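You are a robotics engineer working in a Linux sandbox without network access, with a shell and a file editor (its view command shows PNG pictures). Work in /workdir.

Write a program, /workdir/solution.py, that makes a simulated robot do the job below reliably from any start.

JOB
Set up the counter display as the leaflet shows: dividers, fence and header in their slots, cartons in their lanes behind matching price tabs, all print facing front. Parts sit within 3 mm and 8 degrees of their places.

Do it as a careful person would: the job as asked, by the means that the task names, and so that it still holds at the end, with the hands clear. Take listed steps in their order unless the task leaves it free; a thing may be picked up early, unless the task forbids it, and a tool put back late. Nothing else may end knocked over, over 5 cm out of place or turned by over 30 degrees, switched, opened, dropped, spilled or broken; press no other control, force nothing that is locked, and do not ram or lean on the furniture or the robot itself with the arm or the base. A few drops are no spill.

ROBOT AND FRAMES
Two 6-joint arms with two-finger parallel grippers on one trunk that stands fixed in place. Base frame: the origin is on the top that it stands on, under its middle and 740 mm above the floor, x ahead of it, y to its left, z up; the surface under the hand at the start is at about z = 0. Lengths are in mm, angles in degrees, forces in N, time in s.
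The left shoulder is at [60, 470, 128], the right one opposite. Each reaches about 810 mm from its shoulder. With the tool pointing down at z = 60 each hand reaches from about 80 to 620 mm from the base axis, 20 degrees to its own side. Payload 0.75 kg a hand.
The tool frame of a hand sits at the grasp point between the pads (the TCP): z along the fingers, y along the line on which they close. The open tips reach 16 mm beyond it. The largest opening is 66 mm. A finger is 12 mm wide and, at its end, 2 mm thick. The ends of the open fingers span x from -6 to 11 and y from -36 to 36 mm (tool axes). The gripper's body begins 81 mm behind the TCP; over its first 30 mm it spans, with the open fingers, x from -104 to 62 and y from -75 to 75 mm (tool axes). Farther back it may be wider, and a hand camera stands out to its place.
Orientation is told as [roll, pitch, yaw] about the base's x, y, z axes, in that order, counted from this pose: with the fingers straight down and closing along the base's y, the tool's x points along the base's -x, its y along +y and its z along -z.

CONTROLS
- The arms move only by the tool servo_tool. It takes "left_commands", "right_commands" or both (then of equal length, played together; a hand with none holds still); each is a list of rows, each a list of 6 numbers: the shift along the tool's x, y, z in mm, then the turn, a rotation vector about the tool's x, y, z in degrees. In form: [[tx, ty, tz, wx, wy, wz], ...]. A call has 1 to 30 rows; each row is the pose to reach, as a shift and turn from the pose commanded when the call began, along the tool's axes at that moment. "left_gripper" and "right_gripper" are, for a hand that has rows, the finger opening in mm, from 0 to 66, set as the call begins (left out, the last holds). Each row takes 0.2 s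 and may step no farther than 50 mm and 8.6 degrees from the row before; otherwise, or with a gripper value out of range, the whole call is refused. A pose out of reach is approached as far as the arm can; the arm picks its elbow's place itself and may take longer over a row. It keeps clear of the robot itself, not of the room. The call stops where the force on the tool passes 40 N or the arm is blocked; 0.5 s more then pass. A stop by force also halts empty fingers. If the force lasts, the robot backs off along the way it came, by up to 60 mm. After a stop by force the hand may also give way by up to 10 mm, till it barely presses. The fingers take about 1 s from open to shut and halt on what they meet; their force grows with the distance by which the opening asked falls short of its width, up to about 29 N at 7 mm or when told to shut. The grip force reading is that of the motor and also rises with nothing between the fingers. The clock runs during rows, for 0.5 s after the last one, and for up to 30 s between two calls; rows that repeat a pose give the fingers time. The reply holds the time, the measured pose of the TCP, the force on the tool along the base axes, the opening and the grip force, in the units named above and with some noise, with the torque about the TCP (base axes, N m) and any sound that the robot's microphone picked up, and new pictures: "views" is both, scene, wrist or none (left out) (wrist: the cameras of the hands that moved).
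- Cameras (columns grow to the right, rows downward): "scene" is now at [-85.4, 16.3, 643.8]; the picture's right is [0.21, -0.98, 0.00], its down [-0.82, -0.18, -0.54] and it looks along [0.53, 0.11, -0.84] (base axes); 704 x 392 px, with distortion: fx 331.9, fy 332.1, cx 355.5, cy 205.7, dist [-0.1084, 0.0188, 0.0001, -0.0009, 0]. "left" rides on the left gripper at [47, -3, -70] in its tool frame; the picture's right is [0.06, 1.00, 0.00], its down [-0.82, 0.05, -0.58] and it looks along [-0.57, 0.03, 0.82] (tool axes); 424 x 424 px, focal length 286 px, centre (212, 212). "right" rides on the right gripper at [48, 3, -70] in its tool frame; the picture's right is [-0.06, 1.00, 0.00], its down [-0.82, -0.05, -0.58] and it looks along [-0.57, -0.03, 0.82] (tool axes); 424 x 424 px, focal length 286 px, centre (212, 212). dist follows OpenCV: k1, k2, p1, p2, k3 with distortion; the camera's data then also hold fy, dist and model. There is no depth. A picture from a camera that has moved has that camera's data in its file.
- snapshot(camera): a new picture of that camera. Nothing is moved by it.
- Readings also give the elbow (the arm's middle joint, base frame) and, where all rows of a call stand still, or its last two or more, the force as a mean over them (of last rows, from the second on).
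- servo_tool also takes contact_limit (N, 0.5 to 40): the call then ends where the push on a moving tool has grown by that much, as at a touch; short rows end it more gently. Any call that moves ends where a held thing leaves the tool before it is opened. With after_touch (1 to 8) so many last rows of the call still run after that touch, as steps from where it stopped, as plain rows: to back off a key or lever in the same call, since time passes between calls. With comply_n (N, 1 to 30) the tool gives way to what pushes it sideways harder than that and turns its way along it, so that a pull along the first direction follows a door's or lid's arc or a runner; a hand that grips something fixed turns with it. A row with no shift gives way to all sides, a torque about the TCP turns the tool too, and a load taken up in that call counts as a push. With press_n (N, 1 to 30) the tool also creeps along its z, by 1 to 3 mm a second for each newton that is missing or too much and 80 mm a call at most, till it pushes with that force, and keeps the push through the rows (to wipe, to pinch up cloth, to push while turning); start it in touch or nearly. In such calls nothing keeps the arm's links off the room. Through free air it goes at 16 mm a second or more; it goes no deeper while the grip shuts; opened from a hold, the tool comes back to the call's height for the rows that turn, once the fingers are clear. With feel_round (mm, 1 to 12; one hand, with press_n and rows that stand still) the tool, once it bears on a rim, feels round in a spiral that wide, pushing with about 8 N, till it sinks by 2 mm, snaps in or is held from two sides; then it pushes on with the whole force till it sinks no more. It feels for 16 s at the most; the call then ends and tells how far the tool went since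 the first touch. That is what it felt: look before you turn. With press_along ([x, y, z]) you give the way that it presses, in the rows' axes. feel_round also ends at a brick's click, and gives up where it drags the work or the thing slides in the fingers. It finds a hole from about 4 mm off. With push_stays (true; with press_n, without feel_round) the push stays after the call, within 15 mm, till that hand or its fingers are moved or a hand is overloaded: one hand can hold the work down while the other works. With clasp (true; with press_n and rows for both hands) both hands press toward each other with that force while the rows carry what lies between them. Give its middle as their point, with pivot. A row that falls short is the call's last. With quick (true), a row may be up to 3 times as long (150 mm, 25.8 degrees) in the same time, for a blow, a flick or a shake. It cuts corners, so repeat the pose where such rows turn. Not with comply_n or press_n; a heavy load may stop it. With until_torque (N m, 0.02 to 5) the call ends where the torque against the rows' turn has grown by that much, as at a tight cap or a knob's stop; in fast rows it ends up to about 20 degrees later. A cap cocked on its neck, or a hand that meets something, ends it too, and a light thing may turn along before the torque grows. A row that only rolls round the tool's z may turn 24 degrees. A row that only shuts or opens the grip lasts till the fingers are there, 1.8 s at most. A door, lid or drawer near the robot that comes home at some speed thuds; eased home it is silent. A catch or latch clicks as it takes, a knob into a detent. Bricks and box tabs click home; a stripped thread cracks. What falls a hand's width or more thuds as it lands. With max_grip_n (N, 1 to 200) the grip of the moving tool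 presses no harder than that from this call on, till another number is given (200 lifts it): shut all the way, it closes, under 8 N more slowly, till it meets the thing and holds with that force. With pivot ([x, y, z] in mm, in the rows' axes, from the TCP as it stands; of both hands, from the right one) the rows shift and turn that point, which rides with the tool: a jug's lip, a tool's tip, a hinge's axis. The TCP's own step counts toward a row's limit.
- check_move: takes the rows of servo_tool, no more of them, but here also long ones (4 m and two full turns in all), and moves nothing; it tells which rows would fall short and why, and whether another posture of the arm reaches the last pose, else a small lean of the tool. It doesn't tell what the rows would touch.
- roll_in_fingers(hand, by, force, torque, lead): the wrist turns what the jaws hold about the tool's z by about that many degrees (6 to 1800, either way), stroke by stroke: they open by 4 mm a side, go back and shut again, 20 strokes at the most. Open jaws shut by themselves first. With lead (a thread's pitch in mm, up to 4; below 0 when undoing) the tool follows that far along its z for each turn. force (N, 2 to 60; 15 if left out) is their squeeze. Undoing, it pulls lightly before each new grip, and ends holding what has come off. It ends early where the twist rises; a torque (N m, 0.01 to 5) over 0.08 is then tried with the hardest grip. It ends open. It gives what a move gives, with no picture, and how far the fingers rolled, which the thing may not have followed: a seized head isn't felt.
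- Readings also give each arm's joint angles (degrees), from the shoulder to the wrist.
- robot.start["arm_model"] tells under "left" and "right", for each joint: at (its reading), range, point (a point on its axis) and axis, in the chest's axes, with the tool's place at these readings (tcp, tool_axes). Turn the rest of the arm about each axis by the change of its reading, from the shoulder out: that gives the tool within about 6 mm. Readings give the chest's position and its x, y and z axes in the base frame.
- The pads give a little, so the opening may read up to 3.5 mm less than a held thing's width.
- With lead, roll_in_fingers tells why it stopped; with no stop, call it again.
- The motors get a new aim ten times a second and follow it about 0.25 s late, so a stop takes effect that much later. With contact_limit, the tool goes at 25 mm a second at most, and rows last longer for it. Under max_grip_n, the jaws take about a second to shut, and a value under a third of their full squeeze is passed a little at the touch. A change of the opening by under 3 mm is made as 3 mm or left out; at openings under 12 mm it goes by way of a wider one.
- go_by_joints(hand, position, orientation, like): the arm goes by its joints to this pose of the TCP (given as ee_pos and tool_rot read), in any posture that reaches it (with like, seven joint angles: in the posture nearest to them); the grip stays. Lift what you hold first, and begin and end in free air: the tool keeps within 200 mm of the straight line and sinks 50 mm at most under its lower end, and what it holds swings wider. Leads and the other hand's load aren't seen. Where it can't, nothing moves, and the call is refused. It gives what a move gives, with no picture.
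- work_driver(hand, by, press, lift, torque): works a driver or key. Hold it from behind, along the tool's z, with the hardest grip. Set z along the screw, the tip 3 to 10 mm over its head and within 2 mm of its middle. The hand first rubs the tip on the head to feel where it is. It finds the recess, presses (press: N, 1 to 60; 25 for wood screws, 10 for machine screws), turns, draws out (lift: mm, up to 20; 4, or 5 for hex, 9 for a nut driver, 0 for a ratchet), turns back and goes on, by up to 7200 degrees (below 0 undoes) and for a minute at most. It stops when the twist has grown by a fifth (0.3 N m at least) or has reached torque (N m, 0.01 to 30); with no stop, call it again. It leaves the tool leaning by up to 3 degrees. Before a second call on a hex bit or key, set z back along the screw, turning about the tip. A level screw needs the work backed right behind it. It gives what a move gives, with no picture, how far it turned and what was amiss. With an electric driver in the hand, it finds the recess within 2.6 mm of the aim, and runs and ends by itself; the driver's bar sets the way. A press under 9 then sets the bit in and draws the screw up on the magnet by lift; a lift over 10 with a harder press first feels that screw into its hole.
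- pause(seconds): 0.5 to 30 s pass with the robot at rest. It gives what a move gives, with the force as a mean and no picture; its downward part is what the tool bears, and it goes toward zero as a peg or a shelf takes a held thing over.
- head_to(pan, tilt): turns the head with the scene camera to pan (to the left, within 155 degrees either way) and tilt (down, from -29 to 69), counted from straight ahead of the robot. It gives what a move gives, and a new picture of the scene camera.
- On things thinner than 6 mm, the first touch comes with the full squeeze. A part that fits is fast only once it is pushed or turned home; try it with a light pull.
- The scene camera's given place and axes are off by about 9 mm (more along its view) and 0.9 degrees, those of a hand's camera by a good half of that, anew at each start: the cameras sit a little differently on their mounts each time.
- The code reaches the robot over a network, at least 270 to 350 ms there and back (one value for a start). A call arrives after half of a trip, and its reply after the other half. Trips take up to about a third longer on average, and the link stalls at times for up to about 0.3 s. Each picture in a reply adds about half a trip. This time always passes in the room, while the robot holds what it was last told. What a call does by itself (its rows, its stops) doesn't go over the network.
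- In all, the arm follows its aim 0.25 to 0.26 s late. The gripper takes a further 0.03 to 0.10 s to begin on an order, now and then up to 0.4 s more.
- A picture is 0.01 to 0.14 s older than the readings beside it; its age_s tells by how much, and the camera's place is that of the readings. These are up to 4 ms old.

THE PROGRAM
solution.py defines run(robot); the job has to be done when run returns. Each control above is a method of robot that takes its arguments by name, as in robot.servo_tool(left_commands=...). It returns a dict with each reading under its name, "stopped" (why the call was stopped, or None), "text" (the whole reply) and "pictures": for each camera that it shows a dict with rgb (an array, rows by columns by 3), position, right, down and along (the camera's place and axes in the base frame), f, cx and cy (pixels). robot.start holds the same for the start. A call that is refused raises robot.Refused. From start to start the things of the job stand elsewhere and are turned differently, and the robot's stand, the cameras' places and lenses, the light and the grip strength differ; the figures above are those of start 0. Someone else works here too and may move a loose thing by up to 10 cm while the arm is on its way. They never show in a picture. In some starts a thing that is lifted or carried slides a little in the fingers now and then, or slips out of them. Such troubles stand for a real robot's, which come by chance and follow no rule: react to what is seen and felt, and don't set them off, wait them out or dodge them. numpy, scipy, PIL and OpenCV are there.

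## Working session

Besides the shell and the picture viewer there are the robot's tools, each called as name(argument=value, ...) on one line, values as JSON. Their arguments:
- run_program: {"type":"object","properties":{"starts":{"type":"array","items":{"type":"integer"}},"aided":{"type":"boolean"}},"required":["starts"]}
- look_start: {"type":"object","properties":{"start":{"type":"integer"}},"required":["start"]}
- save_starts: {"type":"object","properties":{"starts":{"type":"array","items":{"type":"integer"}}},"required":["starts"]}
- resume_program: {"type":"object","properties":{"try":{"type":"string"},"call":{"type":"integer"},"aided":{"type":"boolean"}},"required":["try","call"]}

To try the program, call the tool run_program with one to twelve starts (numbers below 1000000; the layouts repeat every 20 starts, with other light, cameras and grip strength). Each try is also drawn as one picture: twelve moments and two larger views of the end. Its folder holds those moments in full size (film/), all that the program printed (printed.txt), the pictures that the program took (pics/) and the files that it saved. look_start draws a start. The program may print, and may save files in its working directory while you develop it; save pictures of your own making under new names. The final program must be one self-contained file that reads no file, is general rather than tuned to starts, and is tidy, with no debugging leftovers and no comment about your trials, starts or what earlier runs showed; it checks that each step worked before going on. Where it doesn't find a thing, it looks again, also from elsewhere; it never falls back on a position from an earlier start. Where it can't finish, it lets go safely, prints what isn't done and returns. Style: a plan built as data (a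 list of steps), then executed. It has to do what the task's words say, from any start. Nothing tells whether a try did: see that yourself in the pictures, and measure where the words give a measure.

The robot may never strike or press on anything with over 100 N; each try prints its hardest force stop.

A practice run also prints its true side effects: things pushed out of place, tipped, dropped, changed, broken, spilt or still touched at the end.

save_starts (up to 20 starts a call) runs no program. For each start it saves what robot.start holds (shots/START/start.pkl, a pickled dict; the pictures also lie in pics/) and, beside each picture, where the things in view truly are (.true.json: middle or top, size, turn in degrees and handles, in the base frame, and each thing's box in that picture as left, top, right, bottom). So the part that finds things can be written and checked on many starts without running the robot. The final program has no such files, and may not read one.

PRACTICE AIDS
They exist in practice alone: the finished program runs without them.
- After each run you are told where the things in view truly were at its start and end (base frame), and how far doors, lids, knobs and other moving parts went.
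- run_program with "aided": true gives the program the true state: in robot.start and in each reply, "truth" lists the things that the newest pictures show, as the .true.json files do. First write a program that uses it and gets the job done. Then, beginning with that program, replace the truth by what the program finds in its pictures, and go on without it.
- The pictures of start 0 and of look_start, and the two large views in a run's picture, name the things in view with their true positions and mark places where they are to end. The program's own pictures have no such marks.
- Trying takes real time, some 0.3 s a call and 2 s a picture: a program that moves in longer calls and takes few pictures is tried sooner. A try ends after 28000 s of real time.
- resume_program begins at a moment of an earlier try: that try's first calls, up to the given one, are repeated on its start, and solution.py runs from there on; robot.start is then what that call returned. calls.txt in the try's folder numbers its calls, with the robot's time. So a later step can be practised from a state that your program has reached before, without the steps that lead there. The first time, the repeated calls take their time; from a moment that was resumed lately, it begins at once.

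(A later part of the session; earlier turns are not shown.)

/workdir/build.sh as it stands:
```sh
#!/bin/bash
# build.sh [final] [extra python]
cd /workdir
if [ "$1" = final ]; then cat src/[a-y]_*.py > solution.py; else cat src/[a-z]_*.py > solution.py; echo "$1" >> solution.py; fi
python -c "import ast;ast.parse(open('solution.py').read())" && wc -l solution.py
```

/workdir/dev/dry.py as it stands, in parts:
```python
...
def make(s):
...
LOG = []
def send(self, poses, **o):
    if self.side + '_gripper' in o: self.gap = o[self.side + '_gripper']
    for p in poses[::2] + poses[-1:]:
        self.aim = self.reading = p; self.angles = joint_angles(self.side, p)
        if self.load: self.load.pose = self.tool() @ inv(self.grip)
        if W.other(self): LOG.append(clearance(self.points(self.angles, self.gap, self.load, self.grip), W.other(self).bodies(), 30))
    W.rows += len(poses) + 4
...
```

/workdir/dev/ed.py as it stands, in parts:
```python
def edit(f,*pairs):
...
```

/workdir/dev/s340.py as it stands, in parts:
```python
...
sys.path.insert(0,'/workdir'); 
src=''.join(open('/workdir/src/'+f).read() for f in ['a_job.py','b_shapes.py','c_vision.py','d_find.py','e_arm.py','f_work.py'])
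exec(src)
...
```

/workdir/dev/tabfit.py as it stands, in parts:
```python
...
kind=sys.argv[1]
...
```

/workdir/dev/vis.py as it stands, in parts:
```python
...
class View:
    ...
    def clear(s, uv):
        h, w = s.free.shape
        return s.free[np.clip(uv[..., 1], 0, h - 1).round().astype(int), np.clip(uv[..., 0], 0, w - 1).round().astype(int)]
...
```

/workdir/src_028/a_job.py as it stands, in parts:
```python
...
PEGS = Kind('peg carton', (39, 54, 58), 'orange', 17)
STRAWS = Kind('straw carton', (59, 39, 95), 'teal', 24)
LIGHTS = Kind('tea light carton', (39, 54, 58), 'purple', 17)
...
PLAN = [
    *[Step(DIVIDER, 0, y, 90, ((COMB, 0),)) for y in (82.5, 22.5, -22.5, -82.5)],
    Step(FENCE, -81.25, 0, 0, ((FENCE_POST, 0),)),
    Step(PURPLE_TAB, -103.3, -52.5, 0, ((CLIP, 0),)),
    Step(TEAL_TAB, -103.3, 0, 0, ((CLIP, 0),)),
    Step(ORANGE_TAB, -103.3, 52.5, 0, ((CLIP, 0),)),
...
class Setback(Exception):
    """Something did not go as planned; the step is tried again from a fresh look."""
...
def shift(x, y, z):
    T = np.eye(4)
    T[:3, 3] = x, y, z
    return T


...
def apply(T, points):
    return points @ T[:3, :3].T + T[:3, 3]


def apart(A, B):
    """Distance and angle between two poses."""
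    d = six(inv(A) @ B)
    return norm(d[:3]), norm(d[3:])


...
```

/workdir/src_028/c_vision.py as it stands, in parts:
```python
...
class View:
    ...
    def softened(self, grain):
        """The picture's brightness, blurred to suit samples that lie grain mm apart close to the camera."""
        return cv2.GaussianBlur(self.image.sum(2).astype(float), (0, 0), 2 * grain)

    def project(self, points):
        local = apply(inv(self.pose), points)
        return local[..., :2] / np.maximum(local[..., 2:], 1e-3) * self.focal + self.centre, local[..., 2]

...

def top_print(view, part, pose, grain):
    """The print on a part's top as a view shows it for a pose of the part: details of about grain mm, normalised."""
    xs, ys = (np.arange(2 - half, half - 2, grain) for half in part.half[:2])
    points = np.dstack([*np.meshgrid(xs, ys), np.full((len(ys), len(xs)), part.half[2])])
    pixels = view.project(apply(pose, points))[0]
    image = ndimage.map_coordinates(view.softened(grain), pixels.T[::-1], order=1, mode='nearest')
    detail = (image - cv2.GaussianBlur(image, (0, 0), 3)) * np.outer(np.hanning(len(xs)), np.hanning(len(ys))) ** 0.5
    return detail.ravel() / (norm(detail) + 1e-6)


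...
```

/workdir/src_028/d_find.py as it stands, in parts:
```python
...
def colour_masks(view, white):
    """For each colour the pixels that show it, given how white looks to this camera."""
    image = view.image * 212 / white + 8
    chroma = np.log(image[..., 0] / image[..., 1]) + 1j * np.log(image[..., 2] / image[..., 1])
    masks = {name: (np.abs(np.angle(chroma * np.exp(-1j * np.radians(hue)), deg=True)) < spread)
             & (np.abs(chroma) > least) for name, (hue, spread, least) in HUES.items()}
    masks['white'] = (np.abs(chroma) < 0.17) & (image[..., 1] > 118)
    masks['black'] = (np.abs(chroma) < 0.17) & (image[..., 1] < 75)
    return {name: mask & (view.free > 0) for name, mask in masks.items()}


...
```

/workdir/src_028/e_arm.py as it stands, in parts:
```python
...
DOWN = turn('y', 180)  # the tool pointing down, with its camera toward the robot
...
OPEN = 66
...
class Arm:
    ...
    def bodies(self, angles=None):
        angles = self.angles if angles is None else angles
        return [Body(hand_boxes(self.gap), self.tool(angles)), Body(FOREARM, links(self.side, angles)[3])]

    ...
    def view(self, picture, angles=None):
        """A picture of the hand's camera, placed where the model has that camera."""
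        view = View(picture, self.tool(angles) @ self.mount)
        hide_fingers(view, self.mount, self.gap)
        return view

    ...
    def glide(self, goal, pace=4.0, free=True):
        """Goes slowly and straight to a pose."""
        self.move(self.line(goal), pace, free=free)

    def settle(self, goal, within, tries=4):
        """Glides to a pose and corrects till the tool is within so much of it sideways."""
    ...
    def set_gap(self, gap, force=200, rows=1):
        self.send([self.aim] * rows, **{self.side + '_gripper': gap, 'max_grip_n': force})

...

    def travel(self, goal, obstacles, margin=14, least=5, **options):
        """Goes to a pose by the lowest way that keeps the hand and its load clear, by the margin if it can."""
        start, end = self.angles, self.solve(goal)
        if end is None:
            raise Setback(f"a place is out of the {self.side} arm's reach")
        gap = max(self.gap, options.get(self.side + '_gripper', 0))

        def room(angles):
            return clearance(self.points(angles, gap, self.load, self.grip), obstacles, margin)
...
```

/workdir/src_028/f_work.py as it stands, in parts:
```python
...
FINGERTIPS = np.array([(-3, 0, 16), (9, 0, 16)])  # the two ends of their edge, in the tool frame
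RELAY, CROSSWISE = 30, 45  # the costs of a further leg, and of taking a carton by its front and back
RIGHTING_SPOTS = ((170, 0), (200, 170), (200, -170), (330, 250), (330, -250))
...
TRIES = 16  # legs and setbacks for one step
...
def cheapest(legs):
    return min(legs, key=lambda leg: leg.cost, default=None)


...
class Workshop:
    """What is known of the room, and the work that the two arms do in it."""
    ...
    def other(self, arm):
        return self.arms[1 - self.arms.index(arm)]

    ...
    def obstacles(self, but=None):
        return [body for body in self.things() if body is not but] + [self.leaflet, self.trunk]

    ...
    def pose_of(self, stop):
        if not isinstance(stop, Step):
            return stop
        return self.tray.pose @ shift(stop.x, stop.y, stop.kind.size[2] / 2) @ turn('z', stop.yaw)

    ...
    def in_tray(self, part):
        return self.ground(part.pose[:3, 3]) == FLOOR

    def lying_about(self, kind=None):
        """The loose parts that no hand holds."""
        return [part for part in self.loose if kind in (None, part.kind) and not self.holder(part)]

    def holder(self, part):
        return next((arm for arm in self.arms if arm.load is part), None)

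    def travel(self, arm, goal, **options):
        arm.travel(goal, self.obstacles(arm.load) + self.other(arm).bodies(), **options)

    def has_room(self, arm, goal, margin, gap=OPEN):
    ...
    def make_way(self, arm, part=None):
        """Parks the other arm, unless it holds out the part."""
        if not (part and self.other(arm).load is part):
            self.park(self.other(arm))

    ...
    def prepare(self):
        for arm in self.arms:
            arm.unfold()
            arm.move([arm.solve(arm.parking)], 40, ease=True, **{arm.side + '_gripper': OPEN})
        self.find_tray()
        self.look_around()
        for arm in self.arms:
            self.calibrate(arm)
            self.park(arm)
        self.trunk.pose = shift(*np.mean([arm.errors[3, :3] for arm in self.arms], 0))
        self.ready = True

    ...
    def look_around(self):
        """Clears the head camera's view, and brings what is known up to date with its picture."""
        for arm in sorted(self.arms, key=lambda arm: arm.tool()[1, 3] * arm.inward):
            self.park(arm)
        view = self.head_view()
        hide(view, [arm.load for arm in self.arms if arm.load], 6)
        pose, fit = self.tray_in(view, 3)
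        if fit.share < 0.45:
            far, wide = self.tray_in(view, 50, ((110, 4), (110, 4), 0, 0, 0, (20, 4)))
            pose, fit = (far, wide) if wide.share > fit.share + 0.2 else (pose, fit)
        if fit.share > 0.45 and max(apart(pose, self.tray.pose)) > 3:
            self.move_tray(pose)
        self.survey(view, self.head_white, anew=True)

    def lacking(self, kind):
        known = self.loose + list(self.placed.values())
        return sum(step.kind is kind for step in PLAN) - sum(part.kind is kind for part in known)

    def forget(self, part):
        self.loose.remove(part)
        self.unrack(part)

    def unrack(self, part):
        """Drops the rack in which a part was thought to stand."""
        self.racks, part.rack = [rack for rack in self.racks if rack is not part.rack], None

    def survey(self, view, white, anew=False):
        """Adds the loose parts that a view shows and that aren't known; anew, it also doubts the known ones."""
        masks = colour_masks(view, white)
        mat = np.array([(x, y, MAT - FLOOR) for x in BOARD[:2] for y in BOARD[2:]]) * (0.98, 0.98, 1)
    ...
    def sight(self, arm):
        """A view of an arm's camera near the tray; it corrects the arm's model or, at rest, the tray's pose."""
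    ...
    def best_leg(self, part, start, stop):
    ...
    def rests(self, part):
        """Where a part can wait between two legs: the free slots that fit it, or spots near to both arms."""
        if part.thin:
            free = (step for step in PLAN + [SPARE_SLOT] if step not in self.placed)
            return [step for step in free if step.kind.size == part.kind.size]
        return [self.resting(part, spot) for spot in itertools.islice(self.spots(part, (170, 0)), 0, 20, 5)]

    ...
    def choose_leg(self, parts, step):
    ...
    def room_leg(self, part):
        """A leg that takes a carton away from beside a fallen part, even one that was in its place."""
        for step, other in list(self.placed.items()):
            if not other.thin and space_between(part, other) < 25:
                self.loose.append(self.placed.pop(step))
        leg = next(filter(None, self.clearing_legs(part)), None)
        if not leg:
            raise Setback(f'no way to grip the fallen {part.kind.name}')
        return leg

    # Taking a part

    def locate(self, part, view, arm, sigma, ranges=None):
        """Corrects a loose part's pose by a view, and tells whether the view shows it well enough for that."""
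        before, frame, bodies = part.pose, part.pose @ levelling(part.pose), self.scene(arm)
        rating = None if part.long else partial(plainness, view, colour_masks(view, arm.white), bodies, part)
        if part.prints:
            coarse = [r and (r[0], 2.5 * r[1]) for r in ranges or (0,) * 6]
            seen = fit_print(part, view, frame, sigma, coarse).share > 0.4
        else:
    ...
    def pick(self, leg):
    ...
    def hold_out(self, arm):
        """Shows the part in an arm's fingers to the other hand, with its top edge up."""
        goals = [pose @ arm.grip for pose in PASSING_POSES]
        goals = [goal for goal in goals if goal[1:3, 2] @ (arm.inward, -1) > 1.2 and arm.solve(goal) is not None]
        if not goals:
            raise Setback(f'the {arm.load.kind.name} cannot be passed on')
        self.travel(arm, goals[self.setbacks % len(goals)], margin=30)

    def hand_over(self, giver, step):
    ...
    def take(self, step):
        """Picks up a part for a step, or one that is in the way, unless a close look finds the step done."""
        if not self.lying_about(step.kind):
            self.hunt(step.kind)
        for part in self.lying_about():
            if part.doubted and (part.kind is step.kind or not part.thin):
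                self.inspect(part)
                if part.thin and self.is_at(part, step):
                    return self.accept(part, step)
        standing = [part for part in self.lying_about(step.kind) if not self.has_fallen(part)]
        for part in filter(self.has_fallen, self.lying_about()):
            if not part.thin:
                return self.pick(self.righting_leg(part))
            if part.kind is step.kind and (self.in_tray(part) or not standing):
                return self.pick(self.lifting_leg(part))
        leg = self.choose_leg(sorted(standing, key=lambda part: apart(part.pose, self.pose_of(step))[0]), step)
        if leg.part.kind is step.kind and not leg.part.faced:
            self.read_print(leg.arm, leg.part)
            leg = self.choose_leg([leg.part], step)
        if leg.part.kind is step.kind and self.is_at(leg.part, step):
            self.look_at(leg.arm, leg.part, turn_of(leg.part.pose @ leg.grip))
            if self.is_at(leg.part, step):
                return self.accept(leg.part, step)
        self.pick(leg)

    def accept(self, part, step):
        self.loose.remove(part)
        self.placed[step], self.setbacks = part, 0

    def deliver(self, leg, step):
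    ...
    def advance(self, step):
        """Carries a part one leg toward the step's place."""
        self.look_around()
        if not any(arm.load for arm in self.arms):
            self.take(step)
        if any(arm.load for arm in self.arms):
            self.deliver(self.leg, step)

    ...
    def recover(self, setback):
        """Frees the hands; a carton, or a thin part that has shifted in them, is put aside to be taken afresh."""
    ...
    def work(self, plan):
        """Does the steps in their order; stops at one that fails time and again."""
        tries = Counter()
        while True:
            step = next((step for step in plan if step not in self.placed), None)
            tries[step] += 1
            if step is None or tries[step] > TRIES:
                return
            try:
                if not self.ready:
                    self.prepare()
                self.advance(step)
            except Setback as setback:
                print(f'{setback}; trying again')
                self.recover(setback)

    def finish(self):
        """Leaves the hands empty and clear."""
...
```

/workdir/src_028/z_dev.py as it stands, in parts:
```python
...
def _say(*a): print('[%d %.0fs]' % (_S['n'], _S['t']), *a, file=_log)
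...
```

```bash
cd /workdir/dev && sed -n 72,101p ../src/b_shapes.py && cat ../src/z_dev.py | sed -n 1,93p | cut -c1-170 | grep -n -E "advance|look_around|work|take|def _?[a-z]" | head -40; grep -n "advance\|look_around" dry.py dryflat.py
```

```text
    def __init__(self, kind, pose):
        x, y, z = self.half = np.array(kind.size) / 2
        boxes = [(-x, x, -y, y, -z, z, kind.colour)]
        if kind is HEADER:
            boxes.append((-x - 0.05, -x, -y, y, z - 42, z, 'green'))
        super().__init__(boxes, pose)
        self.kind = kind
        self.thin, self.long = x < 3, y > 50
        self.corners = self.half * list(itertools.product((-1, 1), repeat=3))
        self.rack = None
        self.prints = None  # a carton's top, once it was seen from close by
        self.faced = kind in (DIVIDER, FENCE)  # whether it is known which side is the front
        self.doubted = False  # whether it may have toppled
        self.marks = {DIVIDER: (), FENCE: (), HEADER: HEADER_MARKS}.get(kind, TAB_MARKS if self.thin else CARTON_MARKS)

    def height(self):
        """From its lowest corner up to its middle."""
        return np.abs(self.pose[2, :3]) @ self.half


# What is printed on a part, as boxes in parts of its half size, and how much of each box the print covers.
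# A carton has a band, a name and a label on the front, a bar code on the back and a name on the top.
CARTON_MARKS = ((-1, -1, -1, 1, 0.68, 1, 1.0), (-1, -1, -0.4, 0.4, -0.15, 0.55, 0.4),
                (-1, -1, -0.75, 0.75, -0.65, -0.25, 1.0), (1, 1, -0.78, 0.78, -0.8, -0.25, 1.0),
                (-0.65, 0.65, -0.4, 0.4, 1, 1, 0.4))
TAB_MARKS = ((-1, -1, -0.8, 0.8, -0.06, 0.56, 0.6),)
HEADER_MARKS = ((-1, -1, -1, 1, 0.4, 1, 1.0),)
FACE = np.c_[np.ones(13 * 13), grid((0.9, 0.148), (0.9, 0.148))]  # spots all over the back, in the same measure

8:def _say(*a): print('[%d %.0fs]' % (_S['n'], _S['t']), *a, file=_log)
12:        def f(**kw):
20:def _light(b): return dict(low=b.low, high=b.high, colours=b.colours, pose=b.pose.copy(), kind=getattr(b, 'kind', None) and b.kind.name)
21:def _dump(tag, views, bodies, target, before, args):
27:def fit_body(body, views, bodies, frame, sigma, ranges=None, rating=None):
32:def fit_print(body, view, frame, sigma, ranges):
36:def fit_camera(view, bodies, wanted, frame, sigma, ranges=None):
40:def _wrap(cls, name, after):
42:    def new(self, *a, **k):
45:def _off(arm, goal): return np.r_[(arm.tool() - goal)[:3, 3], six(arm.tool() @ inv(goal))[3:]]
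46:def _force(arm): return np.array(_S['last'][arm.side + '_ft_force'])
55:def _plain(o, seen):
66:def _save(name): _pk.dump(_plain(_S['shop'], {}), open(name, 'wb'))
67:def _setback(s, *a): _si(s, *a); _say('SETBACK', *a); _save('shop%d.pkl' % _S['n'])
71:def fit_fallen(part, looks, others):
75:def name_faces(part, looks, bodies):
83:def print_side(*a):
85:_wrap(Workshop, 'look_around', lambda s, r: _save('shop%d.pkl' % _S['n']))
88:def run(robot):
dry.py:31:Workshop.look_around = lambda self: [self.park(a) for a in sorted(self.arms, key=lambda arm: arm.tool()[1, 3] * arm.inward)]
dryflat.py:20:        try: W.advance(st)
```

```bash
cd /workdir/dev && python - <<'EOF'
from ed import edit
edit('b_shapes.py',
("""        self.prints = None  # a carton's top, once it was seen from close by
""","""        self.prints = None  # a carton's top, once it was seen from close by
        self.top = None  # and as the head first saw it in its place
"""))
edit('c_vision.py',
('''def top_print(view, part, pose, grain):
    """The print on a part's top as a view shows it for a pose of the part: details of about grain mm, normalised."""
    xs, ys = (np.arange(2 - half, half - 2, grain) for half in part.half[:2])
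    points = np.dstack([*np.meshgrid(xs, ys), np.full((len(ys), len(xs)), part.half[2])])
    pixels = view.project(apply(pose, points))[0]
    image = ndimage.map_coordinates(view.softened(grain), pixels.T[::-1], order=1, mode='nearest')
    detail = (image - cv2.GaussianBlur(image, (0, 0), 3)) * np.outer(np.hanning(len(xs)), np.hanning(len(ys))) ** 0.5
    return detail.ravel() / (norm(detail) + 1e-6)
''','''def top_pixels(view, part, pose, grain, rim):
    """Where a view shows a grid of points on a part's top that reaches past its edges by rim."""
    xs, ys = (np.arange(-half - rim, half + rim, grain) for half in part.half[:2])
    return view.project(apply(pose, np.dstack([*np.meshgrid(xs, ys), np.full((len(ys), len(xs)), part.half[2])])))[0]


def top_drift(view, part):
    """How far a part's top has shifted along its x and y since the first call, and how alike it still looks."""
    middle, around = (cv2.remap(view.image, top_pixels(view, part, part.pose, 0.5, rim).astype(np.float32), None,
                                cv2.INTER_CUBIC) for rim in (-7, 5))
    part.top = middle if part.top is None else part.top
    _, likeness, _, at = cv2.minMaxLoc(cv2.matchTemplate(around, part.top, cv2.TM_CCOEFF_NORMED))
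    return 0.5 * np.array(at) - 12, likeness


def top_print(view, part, pose, grain):
    """The print on a part's top as a view shows it for a pose of the part: details of about grain mm, normalised."""
    pixels = top_pixels(view, part, pose, grain, -2)
    image = ndimage.map_coordinates(view.softened(grain), pixels.T[::-1], order=1, mode='nearest')
    detail = (image - cv2.GaussianBlur(image, (0, 0), 3)) * np.outer(*map(np.hanning, image.shape)) ** 0.5
    return detail.ravel() / (norm(detail) + 1e-6)
'''))
edit('d_find.py',
("""    masks['white'] = (np.abs(chroma) < 0.17) & (image[..., 1] > 118)
""","""    faded = (np.abs(np.angle(chroma, deg=True) + 78) < 20) & (np.abs(chroma) > 0.3)
    masks['orange'] |= faded & (view.image[..., 0] > 245)  # it turns yellow where red is past the camera's range
    masks['white'] = (np.abs(chroma) < 0.17) & (image[..., 1] > 118)
"""))
edit('f_work.py',
("""    def travel(self, arm, goal, **options):
        arm.travel(goal, self.obstacles(arm.load) + self.other(arm).bodies(), **options)
""","""    def travel(self, arm, goal, margin=14, **options):
        margin = max(margin, CARRYING_MARGIN) if arm.load else margin
        arm.travel(goal, self.obstacles(arm.load) + self.other(arm).bodies(), margin, **options)
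"""),
("""        self.travel(arm, goals[self.setbacks % len(goals)], margin=30)
""","""        self.travel(arm, goals[self.setbacks % len(goals)])
"""),
("""RELAY, CROSSWISE = 30""","""CARRYING_MARGIN = 30  # mm; a part may slide in the fingers on its way
RELAY, CROSSWISE = 30"""),
("""        self.survey(view, self.head_white, anew=True)

""","""        self.survey(view, self.head_white, anew=True)
        if fit.share > 0.45 and not any(self.holder(part) or self.in_tray(part) for part in self.loose):
            view.pose = self.tray.pose @ inv(pose) @ view.pose
            self.mind_cartons(view)

    def mind_cartons(self, view):
        \"\"\"Reopens the step of a carton that has since been pushed along its lane or upset.\"\"\"
        for step, part in self.placed.items():
            if not part.thin:
                drift, likeness = top_drift(view, part)
                pose = part.pose @ shift(*drift, 0)
                if likeness < 0.7 or abs(apply(inv(self.pose_of(step)), pose[:3, 3])[0]) > 3:
                    self.reopen(step)
                    part.pose, part.doubted = (pose, False) if likeness >= 0.7 else (part.pose, True)
                    raise Setback(f'the {part.kind.name} has been pushed off its place')

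"""),
("""                self.loose.append(self.placed.pop(step))
""","""                self.reopen(step)
"""),
("""    # Taking a part
""",'''    def backing_leg(self, step):
        """A leg that takes out the last of the cartons that went in after a step's own and hinder it, if any."""
        for later, part in itertools.product(PLAN[:PLAN.index(step):-1], self.loose + list(self.placed.values())):
            if part.kind is later.kind in (step.kind, STRAWS) and apart(part.pose, self.pose_of(later))[0] < 15:
                leg = cheapest(filter(None, (self.best_leg(part, part.pose, rest) for rest in self.rests(part))))
                if leg and self.placed.get(later) is part:
                    self.reopen(later)
                return leg
        return None

    # Taking a part
'''),
("""        leg = self.choose_leg(sorted(standing, key=lambda part: apart(part.pose, self.pose_of(step))[0]), step)
""","""        leg = step.kind in (LIGHTS, PEGS, STRAWS) and self.backing_leg(step)
        if leg:
            return self.pick(leg)
        leg = self.choose_leg(sorted(standing, key=lambda part: apart(part.pose, self.pose_of(step))[0]), step)
"""),
("""        self.placed[step], self.setbacks = part, 0
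""","""        self.placed[step], self.setbacks, part.top = part, 0, None

    def reopen(self, step):
        self.loose.append(self.placed.pop(step))
"""),
("""        self.look_around()
        if not any(arm.load for arm in self.arms):
""","""        if not any(arm.load for arm in self.arms):
"""),
('''        """Does the steps in their order; stops at one that fails time and again."""
''','''        """Does the steps in their order and takes a last look; stops at a step that fails time and again."""
'''),
("""            if step is None or tries[step] > TRIES:
                return
""","""            if tries[step] > TRIES:
                return
"""),
("""                    self.prepare()
                self.advance(step)
""","""                    self.prepare()
                self.look_around()
                if step is None:
                    return
                self.advance(step)
"""))
edit('e_arm.py',("def travel(self, goal, obstacles, margin=14, least=5, **options):","def travel(self, goal, obstacles, margin, least=5, **options):"))
EOF
cd /workdir && ./build.sh "" && awk 'length>120' src/[a-y]_*.py; sed -i 's/try: W.advance(st)/try: W.look_around(); W.advance(st)/' dev/dryflat.py; sed -n 1,75p dev/dry.py | cut -c1-190
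```

```text
2139 solution.py
from fits import *
G = globals(); import lib; L = lib.__dict__
OFF = lambda s: {0:(0,0),9:(0,0),12:(50,-100),13:(50,0),17:(50,0)}.get(s % 20,(50,-50))
class Fake:
    class Refused(Exception): pass
def make(s):
    d, parts = shot(s % 20); r = Fake(); r.start = d
    w = Workshop(r); off = OFF(s)
    for b in (w.tray,w.board,w.table,w.leaflet): b.pose = shift(295.3+off[0],5+off[1],FLOOR)
    parts.append(Part(LIGHTS, shift(340+off[0],174+off[1],41)))
    w.loose = parts
    if s > 100: parts[8].pose = shift(-38, 1, 0) @ parts[8].pose
    for p in parts:
        p.faced = True
        if p.thin: p.rack = Body(rack_boxes(p), p.pose); w.racks.append(p.rack)
    return w
LOG = []
def send(self, poses, **o):
    if self.side + '_gripper' in o: self.gap = o[self.side + '_gripper']
    for p in poses[::2] + poses[-1:]:
        self.aim = self.reading = p; self.angles = joint_angles(self.side, p)
        if self.load: self.load.pose = self.tool() @ inv(self.grip)
        if W.other(self): LOG.append(clearance(self.points(self.angles, self.gap, self.load, self.grip), W.other(self).bodies(), 30))
    W.rows += len(poses) + 4
Arm.send = send
def set_gap(self, gap, force=200, rows=1): self.gap = gap or W.width
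Arm.set_gap = set_gap
Arm.picture = lambda self: self.robot.start['pictures'][self.side]
L['PLAY'] = np.zeros(6)
L['fit_body'] = lambda *a, **k: Fit(1, 100, np.eye(6))
Workshop.look_around = lambda self: [self.park(a) for a in sorted(self.arms, key=lambda arm: arm.tool()[1, 3] * arm.inward)]
Workshop.sight = lambda self, arm: type('V',(),dict(pose=arm.tool()@arm.mount))
Workshop.survey = lambda self, *a: None
Workshop.face_on = lambda self, p: None
Workshop.fit_thin = lambda *a: (1, 1)
Workshop.locate = lambda *a: True
def wrap(cls, name, before=None, after=None):
    old = getattr(cls, name)
    def new(self, *a, **k):
        if before: before(self, *a, **k)
        r = old(self, *a, **k)
        if after: after(self, r, *a, **k)
        return r
    setattr(cls, name, new)
def gd(g): return 'y%.0f t%.0f' % (np.degrees(np.arctan2(-g[0, 1], g[1, 1])), np.degrees(np.arcsin(g[2, 0])))
L['fit_print'] = lambda *a, **k: Fit(1, 100, np.eye(6))
L['learn_print'] = lambda part, v: setattr(part, 'prints', 1)
Workshop.inspect = lambda w, p: setattr(p, 'doubted', False)
def on_pick(w, leg):
    part = leg.part
    w.width = width_in(part, leg.grip)
    print(' | %s %s %s c%.0f %s' % (part.kind.name[:3], leg.arm.side[0], gd(leg.grip), leg.cost, '' if isinstance(leg.stop, Step) else 'AIR' if leg.stop is None else leg.stop[:2, 3].round())
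wrap(Workshop, 'pick', on_pick)
0 and wrap(Workshop, 'watch', after=lambda w, r, a, *k: print(' | watch', a.tool()[:3, 3].round(), gd(a.tool()), end=''))
if __name__ == '__main__':
  for s in map(int, sys.argv[1:]):
    W = make(s); W.rows = 0; LOG.clear(); t = time.time(); print('\nlayout', s, end='')
    for a in W.arms: a.send([shift(260, -420 * a.inward, 240) @ DOWN])
    W.ready = True; W.work(PLAN); W.finish(); print('\n  placed', len(W.placed), end='')
    print('\n  arm-arm %.0f rows %d cpu %.0f' % (min(LOG), W.rows, time.time() - t))
```

```bash
cd /workdir/dev && cat > dryback.py <<'EOF'
from dry import *
import dry
for s,k,n in [tuple(map(int,a.split(','))) for a in sys.argv[1:]]:
    W=dry.W=make(s); W.rows=0; W.ready=True; t=time.time(); LOG.clear()
    for a in W.arms: a.send([shift(260, -420 * a.inward, 240) @ DOWN])
    for st in PLAN[:n]:
        p=W.lying_about(st.kind)[-1]; p.pose=W.pose_of(st); p.rack=None; p.prints=1; W.accept(p,st)
    p=W.placed[PLAN[k]]; W.reopen(PLAN[k]); p.pose=shift(-4.5*np.sign(PLAN[k].x),0,0)@p.pose
    print(f'\nL{s} step {k} of {n}',end=''); W.work(PLAN); print('\n  placed',len(W.placed),'aa %.0f cpu %.0f'%(min(LOG),time.time()-t),end='')
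EOF
(timeout 570 python dry.py 0 12 13 3 > /tmp/d1.txt 2>&1 &); timeout 570 python dryback.py 0,12,16 12,12,17 3,9,16 13,8,17 0,9,17 12,14,17 2>&1 | sed -E 's/ y-?[0-9]+ t-?[0-9]+//g' | cut -c1-420; echo; grep -E "placed|arm-arm|trying" /tmp/d1.txt | cut -c1-200
```

```text
L0 step 12 of 16 | str l c0 [260. 180.] | str l c5 [370. 180.] | peg l c10 [120.   0.] | peg l c20  | peg l c10  | str l c6  | str l c0  | hea r c9 
  placed 17 aa 30 cpu 8
L12 step 12 of 17 | str r c0 [160.   0.] | str r c0 [160. -80.] | peg l c29 [140. 120.] | peg r c20  | peg l c31  | str r c0  | str r c0 
  placed 17 aa 30 cpu 8
L3 step 9 of 16 | str r c0 [160.   0.] | str r c3 [160. -80.] | tea r c40 [120.  80.] | tea r c20  | tea r c44  | str r c3  | str r c0  | hea r c9 
  placed 17 aa 30 cpu 10
L13 step 8 of 17 | str l c3 [160.   0.] | str r c9 [ 160. -100.]no clear way for the right arm; trying again
 | tea l c30 [160. 100.] | tea r c10 [ 130. -100.] | tea r c24  | tea r c10  | tea l c32  | str r c9  | str l c5 
  placed 17 aa 30 cpu 12
L0 step 9 of 17 | str l c0 [260. 180.] | str l c5 [370. 180.] | tea r c10 [120.   0.] | tea r c20  | tea r c10  | str l c6  | str l c0 
  placed 17 aa 30 cpu 6
L12 step 14 of 17 | str r c0 [160.   0.] | str r c0  | str r c0 
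  placed 17 aa 30 cpu 2
```

```bash
cd /workdir/dev && pgrep -fa "dry" ; grep -E "placed|arm-arm|trying" /tmp/d1.txt | cut -c1-200; cat > push_tail.py <<'EOF'
def _push(shop, step):
    arm = shop.arms[0] if step.y > 0 or shop.tray.pose[1, 3] > -20 else shop.arms[1]
    face = step.x - step.kind.size[0] / 2
    at = lambda x, z: shop.tray.pose @ shift(x, step.y, z + 16) @ DOWN
    shop.make_way(arm)
    shop.travel(arm, at(face - 11, 115), **{arm.side + '_gripper': 0})
    shop.sight(arm)
    arm.settle(at(face - 11, 60), 0.8); arm.settle(at(face - 11, 48), 0.8)
    arm.glide(at(face + 2, 48), 1, free=False)
    _say('PUSHED', step.kind.name, arm.force)
    arm.glide(at(face - 11, 48), 3, free=False); arm.glide(at(face - 11, 115), 8, free=False)
    arm.set_gap(OPEN)
def _run(robot):
    rng = np.random.default_rng(int(robot.start['pictures']['scene']['rgb'].sum()))
    shop = Workshop(robot)
    n, k = [(14, 12), (16, 12), (16, 9), (17, 9), (17, 12), (15, 12), (13, 12)][int(rng.integers(7))]
    print('push step', k, 'after', n)
    shop.work(PLAN[:n])
    try: _push(shop, PLAN[k])
    except Setback as e: print('push:', e); shop.recover(e)
    shop.work(PLAN); shop.finish(); print(len(shop.placed))
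EOF
cd /workdir && ./build.sh "$(cat dev/push_tail.py)"
```

```text
  placed 17
  arm-arm 19 rows 3960 cpu 18
  placed 17
  arm-arm 23 rows 4553 cpu 22
  placed 17
  arm-arm 29 rows 3957 cpu 16
  placed 17
  arm-arm 26 rows 4358 cpu 19
2159 solution.py
```

run_program(starts=[465,492,489,493,503,500])

```text
start 465: the program ran to its end; ended at 1919 s after 953 calls; force stops 0; side effects: none; picture: runs/029_start465/film.png
truly, at the start (base frame, mm): lane divider middle [370.0, -215.0, 30.0], turned 0.0 degrees; lane divider middle [370.0, -270.0, 30.0], turned 0.0 degrees; lane divider middle [370.0, -325.0, 30.0], turned 0.0 degrees; lane divider middle [370.0, -380.0, 30.0], turned 0.0 degrees; front fence middle [245.0, -300.0, 30.0], turned -90.0 degrees; header panel middle [491.0, -330.0, 82.0], turned -90.0 degrees; orange price tab middle [240.0, 295.0, 28.0], turned -90.0 degrees; peg carton middle [312.0, 300.0, 41.0], turned -87.0 degrees; peg carton middle [312.0, 212.0, 41.0], turned -92.0 degrees; peg carton middle [301.0, 126.0, 41.0], turned 29.0 degrees; teal price tab middle [240.0, 210.0, 28.0], turned -90.0 degrees; straw carton middle [472.0, 300.0, 60.0], turned -92.0 degrees; straw carton middle [472.0, 212.0, 60.0], turned -89.0 degrees; purple price tab middle [240.0, 125.0, 28.0], turned -90.0 degrees; tea light carton middle [390.0, 300.0, 41.0], turned -89.0 degrees; tea light carton middle [390.0, 212.0, 41.0], turned -87.0 degrees
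truly, at the end (base frame, mm): lane divider middle [346.0, 38.0, 36.0], turned 0.0 degrees; lane divider middle [346.0, -22.0, 36.0], turned 0.0 degrees; lane divider middle [346.0, -68.0, 36.0], turned 0.0 degrees; lane divider middle [346.0, -128.0, 36.0], turned 0.0 degrees; front fence middle [265.0, -44.0, 36.0], turned -90.0 degrees; header panel middle [428.0, -44.0, 88.0], turned -90.0 degrees; orange price tab middle [242.0, 7.0, 34.0], turned -90.0 degrees; peg carton middle [344.0, 9.0, 47.0], turned -90.0 degrees; peg carton middle [304.0, 9.0, 47.0], turned -90.0 degrees; peg carton middle [387.0, 9.0, 47.0], turned -90.0 degrees; teal price tab middle [242.0, -44.0, 34.0], turned -90.0 degrees; straw carton middle [315.0, -44.0, 66.0], turned -90.0 degrees; straw carton middle [377.0, -44.0, 66.0], turned -90.0 degrees; purple price tab middle [242.0, -98.0, 34.0], turned -90.0 degrees; tea light carton middle [347.0, -97.0, 47.0], turned -90.0 degrees; tea light carton middle [305.0, -96.0, 47.0], turned -90.0 degrees
push step 9 after 17
the straw carton did not go all the way down; trying again
the tea light carton has been pushed off its place; trying again
17
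cpu 145 real 2713

start 492: the program ran to its end; ended at 1739 s after 785 calls; force stops 0; side effects: none; picture: runs/029_start492/film.png
truly, at the start (base frame, mm): lane divider middle [370.0, -265.0, 30.0], turned 0.0 degrees; lane divider middle [370.0, -320.0, 30.0], turned 0.0 degrees; lane divider middle [370.0, -375.0, 30.0], turned 0.0 degrees; lane divider middle [370.0, -430.0, 30.0], turned 0.0 degrees; front fence middle [245.0, -350.0, 30.0], turned -90.0 degrees; header panel middle [494.0, -380.0, 82.0], turned -90.0 degrees; orange price tab middle [240.0, 245.0, 28.0], turned -90.0 degrees; peg carton middle [318.0, 259.0, 41.0], turned 95.0 degrees; peg carton middle [307.0, 176.0, 41.0], turned 10.0 degrees; peg carton middle [312.0, 74.0, 41.0], turned -89.0 degrees; teal price tab middle [240.0, 160.0, 28.0], turned -90.0 degrees; straw carton middle [472.0, 250.0, 60.0], turned -92.0 degrees; straw carton middle [472.0, 162.0, 60.0], turned -89.0 degrees; purple price tab middle [240.0, 75.0, 28.0], turned -90.0 degrees; tea light carton middle [390.0, 250.0, 41.0], turned -89.0 degrees; tea light carton middle [390.0, 162.0, 41.0], turned -87.0 degrees
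truly, at the end (base frame, mm): lane divider middle [345.0, -12.0, 36.0], turned 0.0 degrees; lane divider middle [345.0, -72.0, 36.0], turned 0.0 degrees; lane divider middle [345.0, -116.0, 36.0], turned 0.0 degrees; lane divider middle [344.0, -177.0, 36.0], turned 0.0 degrees; front fence middle [264.0, -94.0, 36.0], turned -90.0 degrees; header panel middle [426.0, -95.0, 88.0], turned -90.0 degrees; orange price tab middle [242.0, -42.0, 34.0], turned -90.0 degrees; peg carton middle [345.0, -42.0, 47.0], turned -90.0 degrees; peg carton middle [306.0, -42.0, 47.0], turned -90.0 degrees; peg carton middle [386.0, -42.0, 47.0], turned -90.0 degrees; teal price tab middle [242.0, -95.0, 34.0], turned -90.0 degrees; straw carton middle [314.0, -93.0, 66.0], turned -90.0 degrees; straw carton middle [376.0, -94.0, 66.0], turned -90.0 degrees; purple price tab middle [242.0, -147.0, 34.0], turned -90.0 degrees; tea light carton middle [345.0, -148.0, 47.0], turned -90.0 degrees; tea light carton middle [303.0, -147.0, 47.0], turned -90.0 degrees
push step 12 after 17
the tea light carton slipped out of the fingers; trying again
the tea light carton slipped out of the fingers; trying again
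the tea light carton slipped out of the fingers; trying again
17
cpu 126 real 2421

start 489: the program ran to its end; ended at 1492 s after 703 calls; force stops 0; side effects: none; picture: runs/029_start489/film.png
truly, at the start (base frame, mm): lane divider middle [320.0, -165.0, 30.0], turned 0.0 degrees; lane divider middle [320.0, -220.0, 30.0], turned 0.0 degrees; lane divider middle [320.0, -275.0, 30.0], turned 0.0 degrees; lane divider middle [320.0, -330.0, 30.0], turned 0.0 degrees; front fence middle [195.0, -250.0, 30.0], turned -90.0 degrees; header panel middle [441.0, -280.0, 82.0], turned -90.0 degrees; orange price tab middle [190.0, 345.0, 28.0], turned -90.0 degrees; peg carton middle [262.0, 350.0, 41.0], turned -87.0 degrees; peg carton middle [262.0, 262.0, 41.0], turned -92.0 degrees; peg carton middle [262.0, 174.0, 41.0], turned -89.0 degrees; teal price tab middle [190.0, 260.0, 28.0], turned -90.0 degrees; straw carton middle [422.0, 350.0, 60.0], turned -92.0 degrees; straw carton middle [422.0, 262.0, 60.0], turned -89.0 degrees; purple price tab middle [190.0, 175.0, 28.0], turned -90.0 degrees; tea light carton middle [340.0, 350.0, 41.0], turned -89.0 degrees; tea light carton middle [345.0, 254.0, 41.0], turned -73.0 degrees
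truly, at the end (base frame, mm): lane divider middle [293.0, 86.0, 36.0], turned 0.0 degrees; lane divider middle [293.0, 27.0, 36.0], turned 0.0 degrees; lane divider middle [292.0, -19.0, 36.0], turned 0.0 degrees; lane divider middle [292.0, -79.0, 36.0], turned 0.0 degrees; front fence middle [211.0, 4.0, 36.0], turned -90.0 degrees; header panel middle [375.0, 3.0, 88.0], turned -90.0 degrees; orange price tab middle [189.0, 57.0, 34.0], turned -90.0 degrees; peg carton middle [292.0, 57.0, 47.0], turned -90.0 degrees; peg carton middle [251.0, 58.0, 47.0], turned -90.0 degrees; peg carton middle [334.0, 56.0, 47.0], turned -90.0 degrees; teal price tab middle [190.0, 4.0, 34.0], turned -90.0 degrees; straw carton middle [262.0, 6.0, 66.0], turned -90.0 degrees; straw carton middle [322.0, 3.0, 66.0], turned -90.0 degrees; purple price tab middle [189.0, -48.0, 34.0], turned -90.0 degrees; tea light carton middle [291.0, -49.0, 47.0], turned -90.0 degrees; tea light carton middle [251.0, -49.0, 47.0], turned -90.0 degrees
push step 12 after 14
the peg carton has been pushed off its place; trying again
17
cpu 114 real 2222

start 493: the program ran to its end; ended at 1785 s after 861 calls; force stops 0; side effects: none; picture: runs/029_start493/film.png
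truly, at the start (base frame, mm): lane divider middle [370.0, -165.0, 30.0], turned 0.0 degrees; lane divider middle [370.0, -220.0, 30.0], turned 0.0 degrees; lane divider middle [370.0, -275.0, 30.0], turned 0.0 degrees; lane divider middle [370.0, -330.0, 30.0], turned 0.0 degrees; front fence middle [245.0, -250.0, 30.0], turned -90.0 degrees; header panel middle [494.0, -280.0, 82.0], turned -90.0 degrees; orange price tab middle [240.0, 345.0, 28.0], turned -90.0 degrees; peg carton middle [312.0, 350.0, 41.0], turned -87.0 degrees; peg carton middle [312.0, 262.0, 41.0], turned -92.0 degrees; peg carton middle [312.0, 174.0, 41.0], turned -89.0 degrees; teal price tab middle [240.0, 260.0, 28.0], turned -90.0 degrees; straw carton middle [472.0, 350.0, 60.0], turned -92.0 degrees; straw carton middle [472.0, 262.0, 60.0], turned -89.0 degrees; purple price tab middle [240.0, 175.0, 28.0], turned -90.0 degrees; tea light carton middle [382.0, 365.0, 41.0], turned 93.0 degrees; tea light carton middle [390.0, 262.0, 41.0], turned -87.0 degrees
truly, at the end (base frame, mm): lane divider middle [345.0, 88.0, 36.0], turned 0.0 degrees; lane divider middle [346.0, 28.0, 36.0], turned 0.0 degrees; lane divider middle [345.0, -17.0, 36.0], turned 0.0 degrees; lane divider middle [345.0, -77.0, 36.0], turned 0.0 degrees; front fence middle [264.0, 6.0, 36.0], turned -90.0 degrees; header panel middle [426.0, 6.0, 88.0], turned -90.0 degrees; orange price tab middle [242.0, 58.0, 34.0], turned -90.0 degrees; peg carton middle [345.0, 58.0, 47.0], turned -90.0 degrees; peg carton middle [305.0, 57.0, 47.0], turned -90.0 degrees; peg carton middle [386.0, 58.0, 47.0], turned -90.0 degrees; teal price tab middle [242.0, 5.0, 34.0], turned -90.0 degrees; straw carton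 middle [314.0, 6.0, 66.0], turned -90.0 degrees; straw carton middle [375.0, 5.0, 66.0], turned -90.0 degrees; purple price tab middle [241.0, -48.0, 34.0], turned -90.0 degrees; tea light carton middle [346.0, -47.0, 47.0], turned -90.0 degrees; tea light carton middle [305.0, -48.0, 47.0], turned -90.0 degrees
push step 12 after 17
the straw carton has shifted in the fingers; trying again
the peg carton has been pushed off its place; trying again
no clear way for the left arm; trying again
17
cpu 130 real 2528

start 503: the program ran to its end; ended at 1922 s after 903 calls; force stops 0; side effects: none; picture: runs/029_start503/film.png
truly, at the start (base frame, mm): lane divider middle [370.0, -215.0, 30.0], turned 0.0 degrees; lane divider middle [370.0, -270.0, 30.0], turned 0.0 degrees; lane divider middle [370.0, -325.0, 30.0], turned 0.0 degrees; lane divider middle [370.0, -380.0, 30.0], turned 0.0 degrees; front fence middle [245.0, -300.0, 30.0], turned -90.0 degrees; header panel middle [491.0, -330.0, 82.0], turned -90.0 degrees; orange price tab middle [240.0, 295.0, 28.0], turned -90.0 degrees; peg carton middle [312.0, 300.0, 41.0], turned -87.0 degrees; peg carton middle [312.0, 212.0, 41.0], turned -92.0 degrees; peg carton middle [292.0, 121.0, 41.0], turned 124.0 degrees; teal price tab middle [240.0, 210.0, 28.0], turned -90.0 degrees; straw carton middle [472.0, 300.0, 60.0], turned -92.0 degrees; straw carton middle [472.0, 212.0, 60.0], turned -89.0 degrees; purple price tab middle [240.0, 125.0, 28.0], turned -90.0 degrees; tea light carton middle [390.0, 300.0, 41.0], turned -89.0 degrees; tea light carton middle [390.0, 212.0, 41.0], turned -87.0 degrees
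truly, at the end (base frame, mm): lane divider middle [346.0, 38.0, 36.0], turned 0.0 degrees; lane divider middle [346.0, -22.0, 36.0], turned 0.0 degrees; lane divider middle [346.0, -68.0, 36.0], turned 0.0 degrees; lane divider middle [346.0, -128.0, 36.0], turned 0.0 degrees; front fence middle [264.0, -44.0, 36.0], turned -90.0 degrees; header panel middle [428.0, -44.0, 88.0], turned -90.0 degrees; orange price tab middle [242.0, 8.0, 34.0], turned -90.0 degrees; peg carton middle [344.0, 8.0, 47.0], turned -90.0 degrees; peg carton middle [304.0, 8.0, 47.0], turned -90.0 degrees; peg carton middle [387.0, 8.0, 47.0], turned -90.0 degrees; teal price tab middle [243.0, -45.0, 34.0], turned -90.0 degrees; straw carton middle [376.0, -44.0, 66.0], turned -90.0 degrees; straw carton middle [316.0, -43.0, 66.0], turned -90.0 degrees; purple price tab middle [242.0, -98.0, 34.0], turned -90.0 degrees; tea light carton middle [345.0, -97.0, 47.0], turned -90.0 degrees; tea light carton middle [305.0, -97.0, 47.0], turned -90.0 degrees
push step 9 after 17
the header is off its place; trying again
the tea light carton has been pushed off its place; trying again
17
cpu 140 real 2648

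start 500: the program ran to its end; ended at 1679 s after 843 calls; force stops 0; side effects: none; picture: runs/029_start500/film.png
truly, at the start (base frame, mm): lane divider middle [320.0, -165.0, 30.0], turned 0.0 degrees; lane divider middle [320.0, -220.0, 30.0], turned 0.0 degrees; lane divider middle [320.0, -275.0, 30.0], turned 0.0 degrees; lane divider middle [320.0, -330.0, 30.0], turned 0.0 degrees; front fence middle [195.0, -250.0, 30.0], turned -90.0 degrees; header panel middle [441.0, -280.0, 82.0], turned -90.0 degrees; orange price tab middle [190.0, 345.0, 28.0], turned -90.0 degrees; peg carton middle [262.0, 350.0, 41.0], turned -87.0 degrees; peg carton middle [262.0, 262.0, 41.0], turned -92.0 degrees; peg carton middle [262.0, 174.0, 41.0], turned -89.0 degrees; teal price tab middle [190.0, 260.0, 28.0], turned -90.0 degrees; straw carton middle [422.0, 350.0, 60.0], turned -92.0 degrees; straw carton middle [422.0, 262.0, 60.0], turned -89.0 degrees; purple price tab middle [190.0, 175.0, 28.0], turned -90.0 degrees; tea light carton middle [340.0, 350.0, 41.0], turned -89.0 degrees; tea light carton middle [340.0, 262.0, 41.0], turned -87.0 degrees
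truly, at the end (base frame, mm): lane divider middle [293.0, 87.0, 36.0], turned 0.0 degrees; lane divider middle [293.0, 27.0, 36.0], turned 0.0 degrees; lane divider middle [292.0, -19.0, 36.0], turned 0.0 degrees; lane divider middle [292.0, -79.0, 36.0], turned 0.0 degrees; front fence middle [211.0, 5.0, 36.0], turned -90.0 degrees; header panel middle [374.0, 4.0, 88.0], turned -90.0 degrees; orange price tab middle [189.0, 58.0, 34.0], turned -90.0 degrees; peg carton middle [292.0, 56.0, 47.0], turned -91.0 degrees; peg carton middle [251.0, 58.0, 47.0], turned -90.0 degrees; peg carton middle [333.0, 56.0, 47.0], turned -91.0 degrees; teal price tab middle [188.0, 4.0, 34.0], turned -90.0 degrees; straw carton middle [262.0, 4.0, 66.0], turned -90.0 degrees; straw carton middle [323.0, 4.0, 66.0], turned -90.0 degrees; purple price tab middle [189.0, -48.0, 34.0], turned -90.0 degrees; tea light carton middle [291.0, -49.0, 47.0], turned -90.0 degrees; tea light carton middle [250.0, -49.0, 47.0], turned -90.0 degrees
push step 9 after 16
the tea light carton has been pushed off its place; trying again
the header did not go all the way down; trying again
17
cpu 126 real 2451
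```

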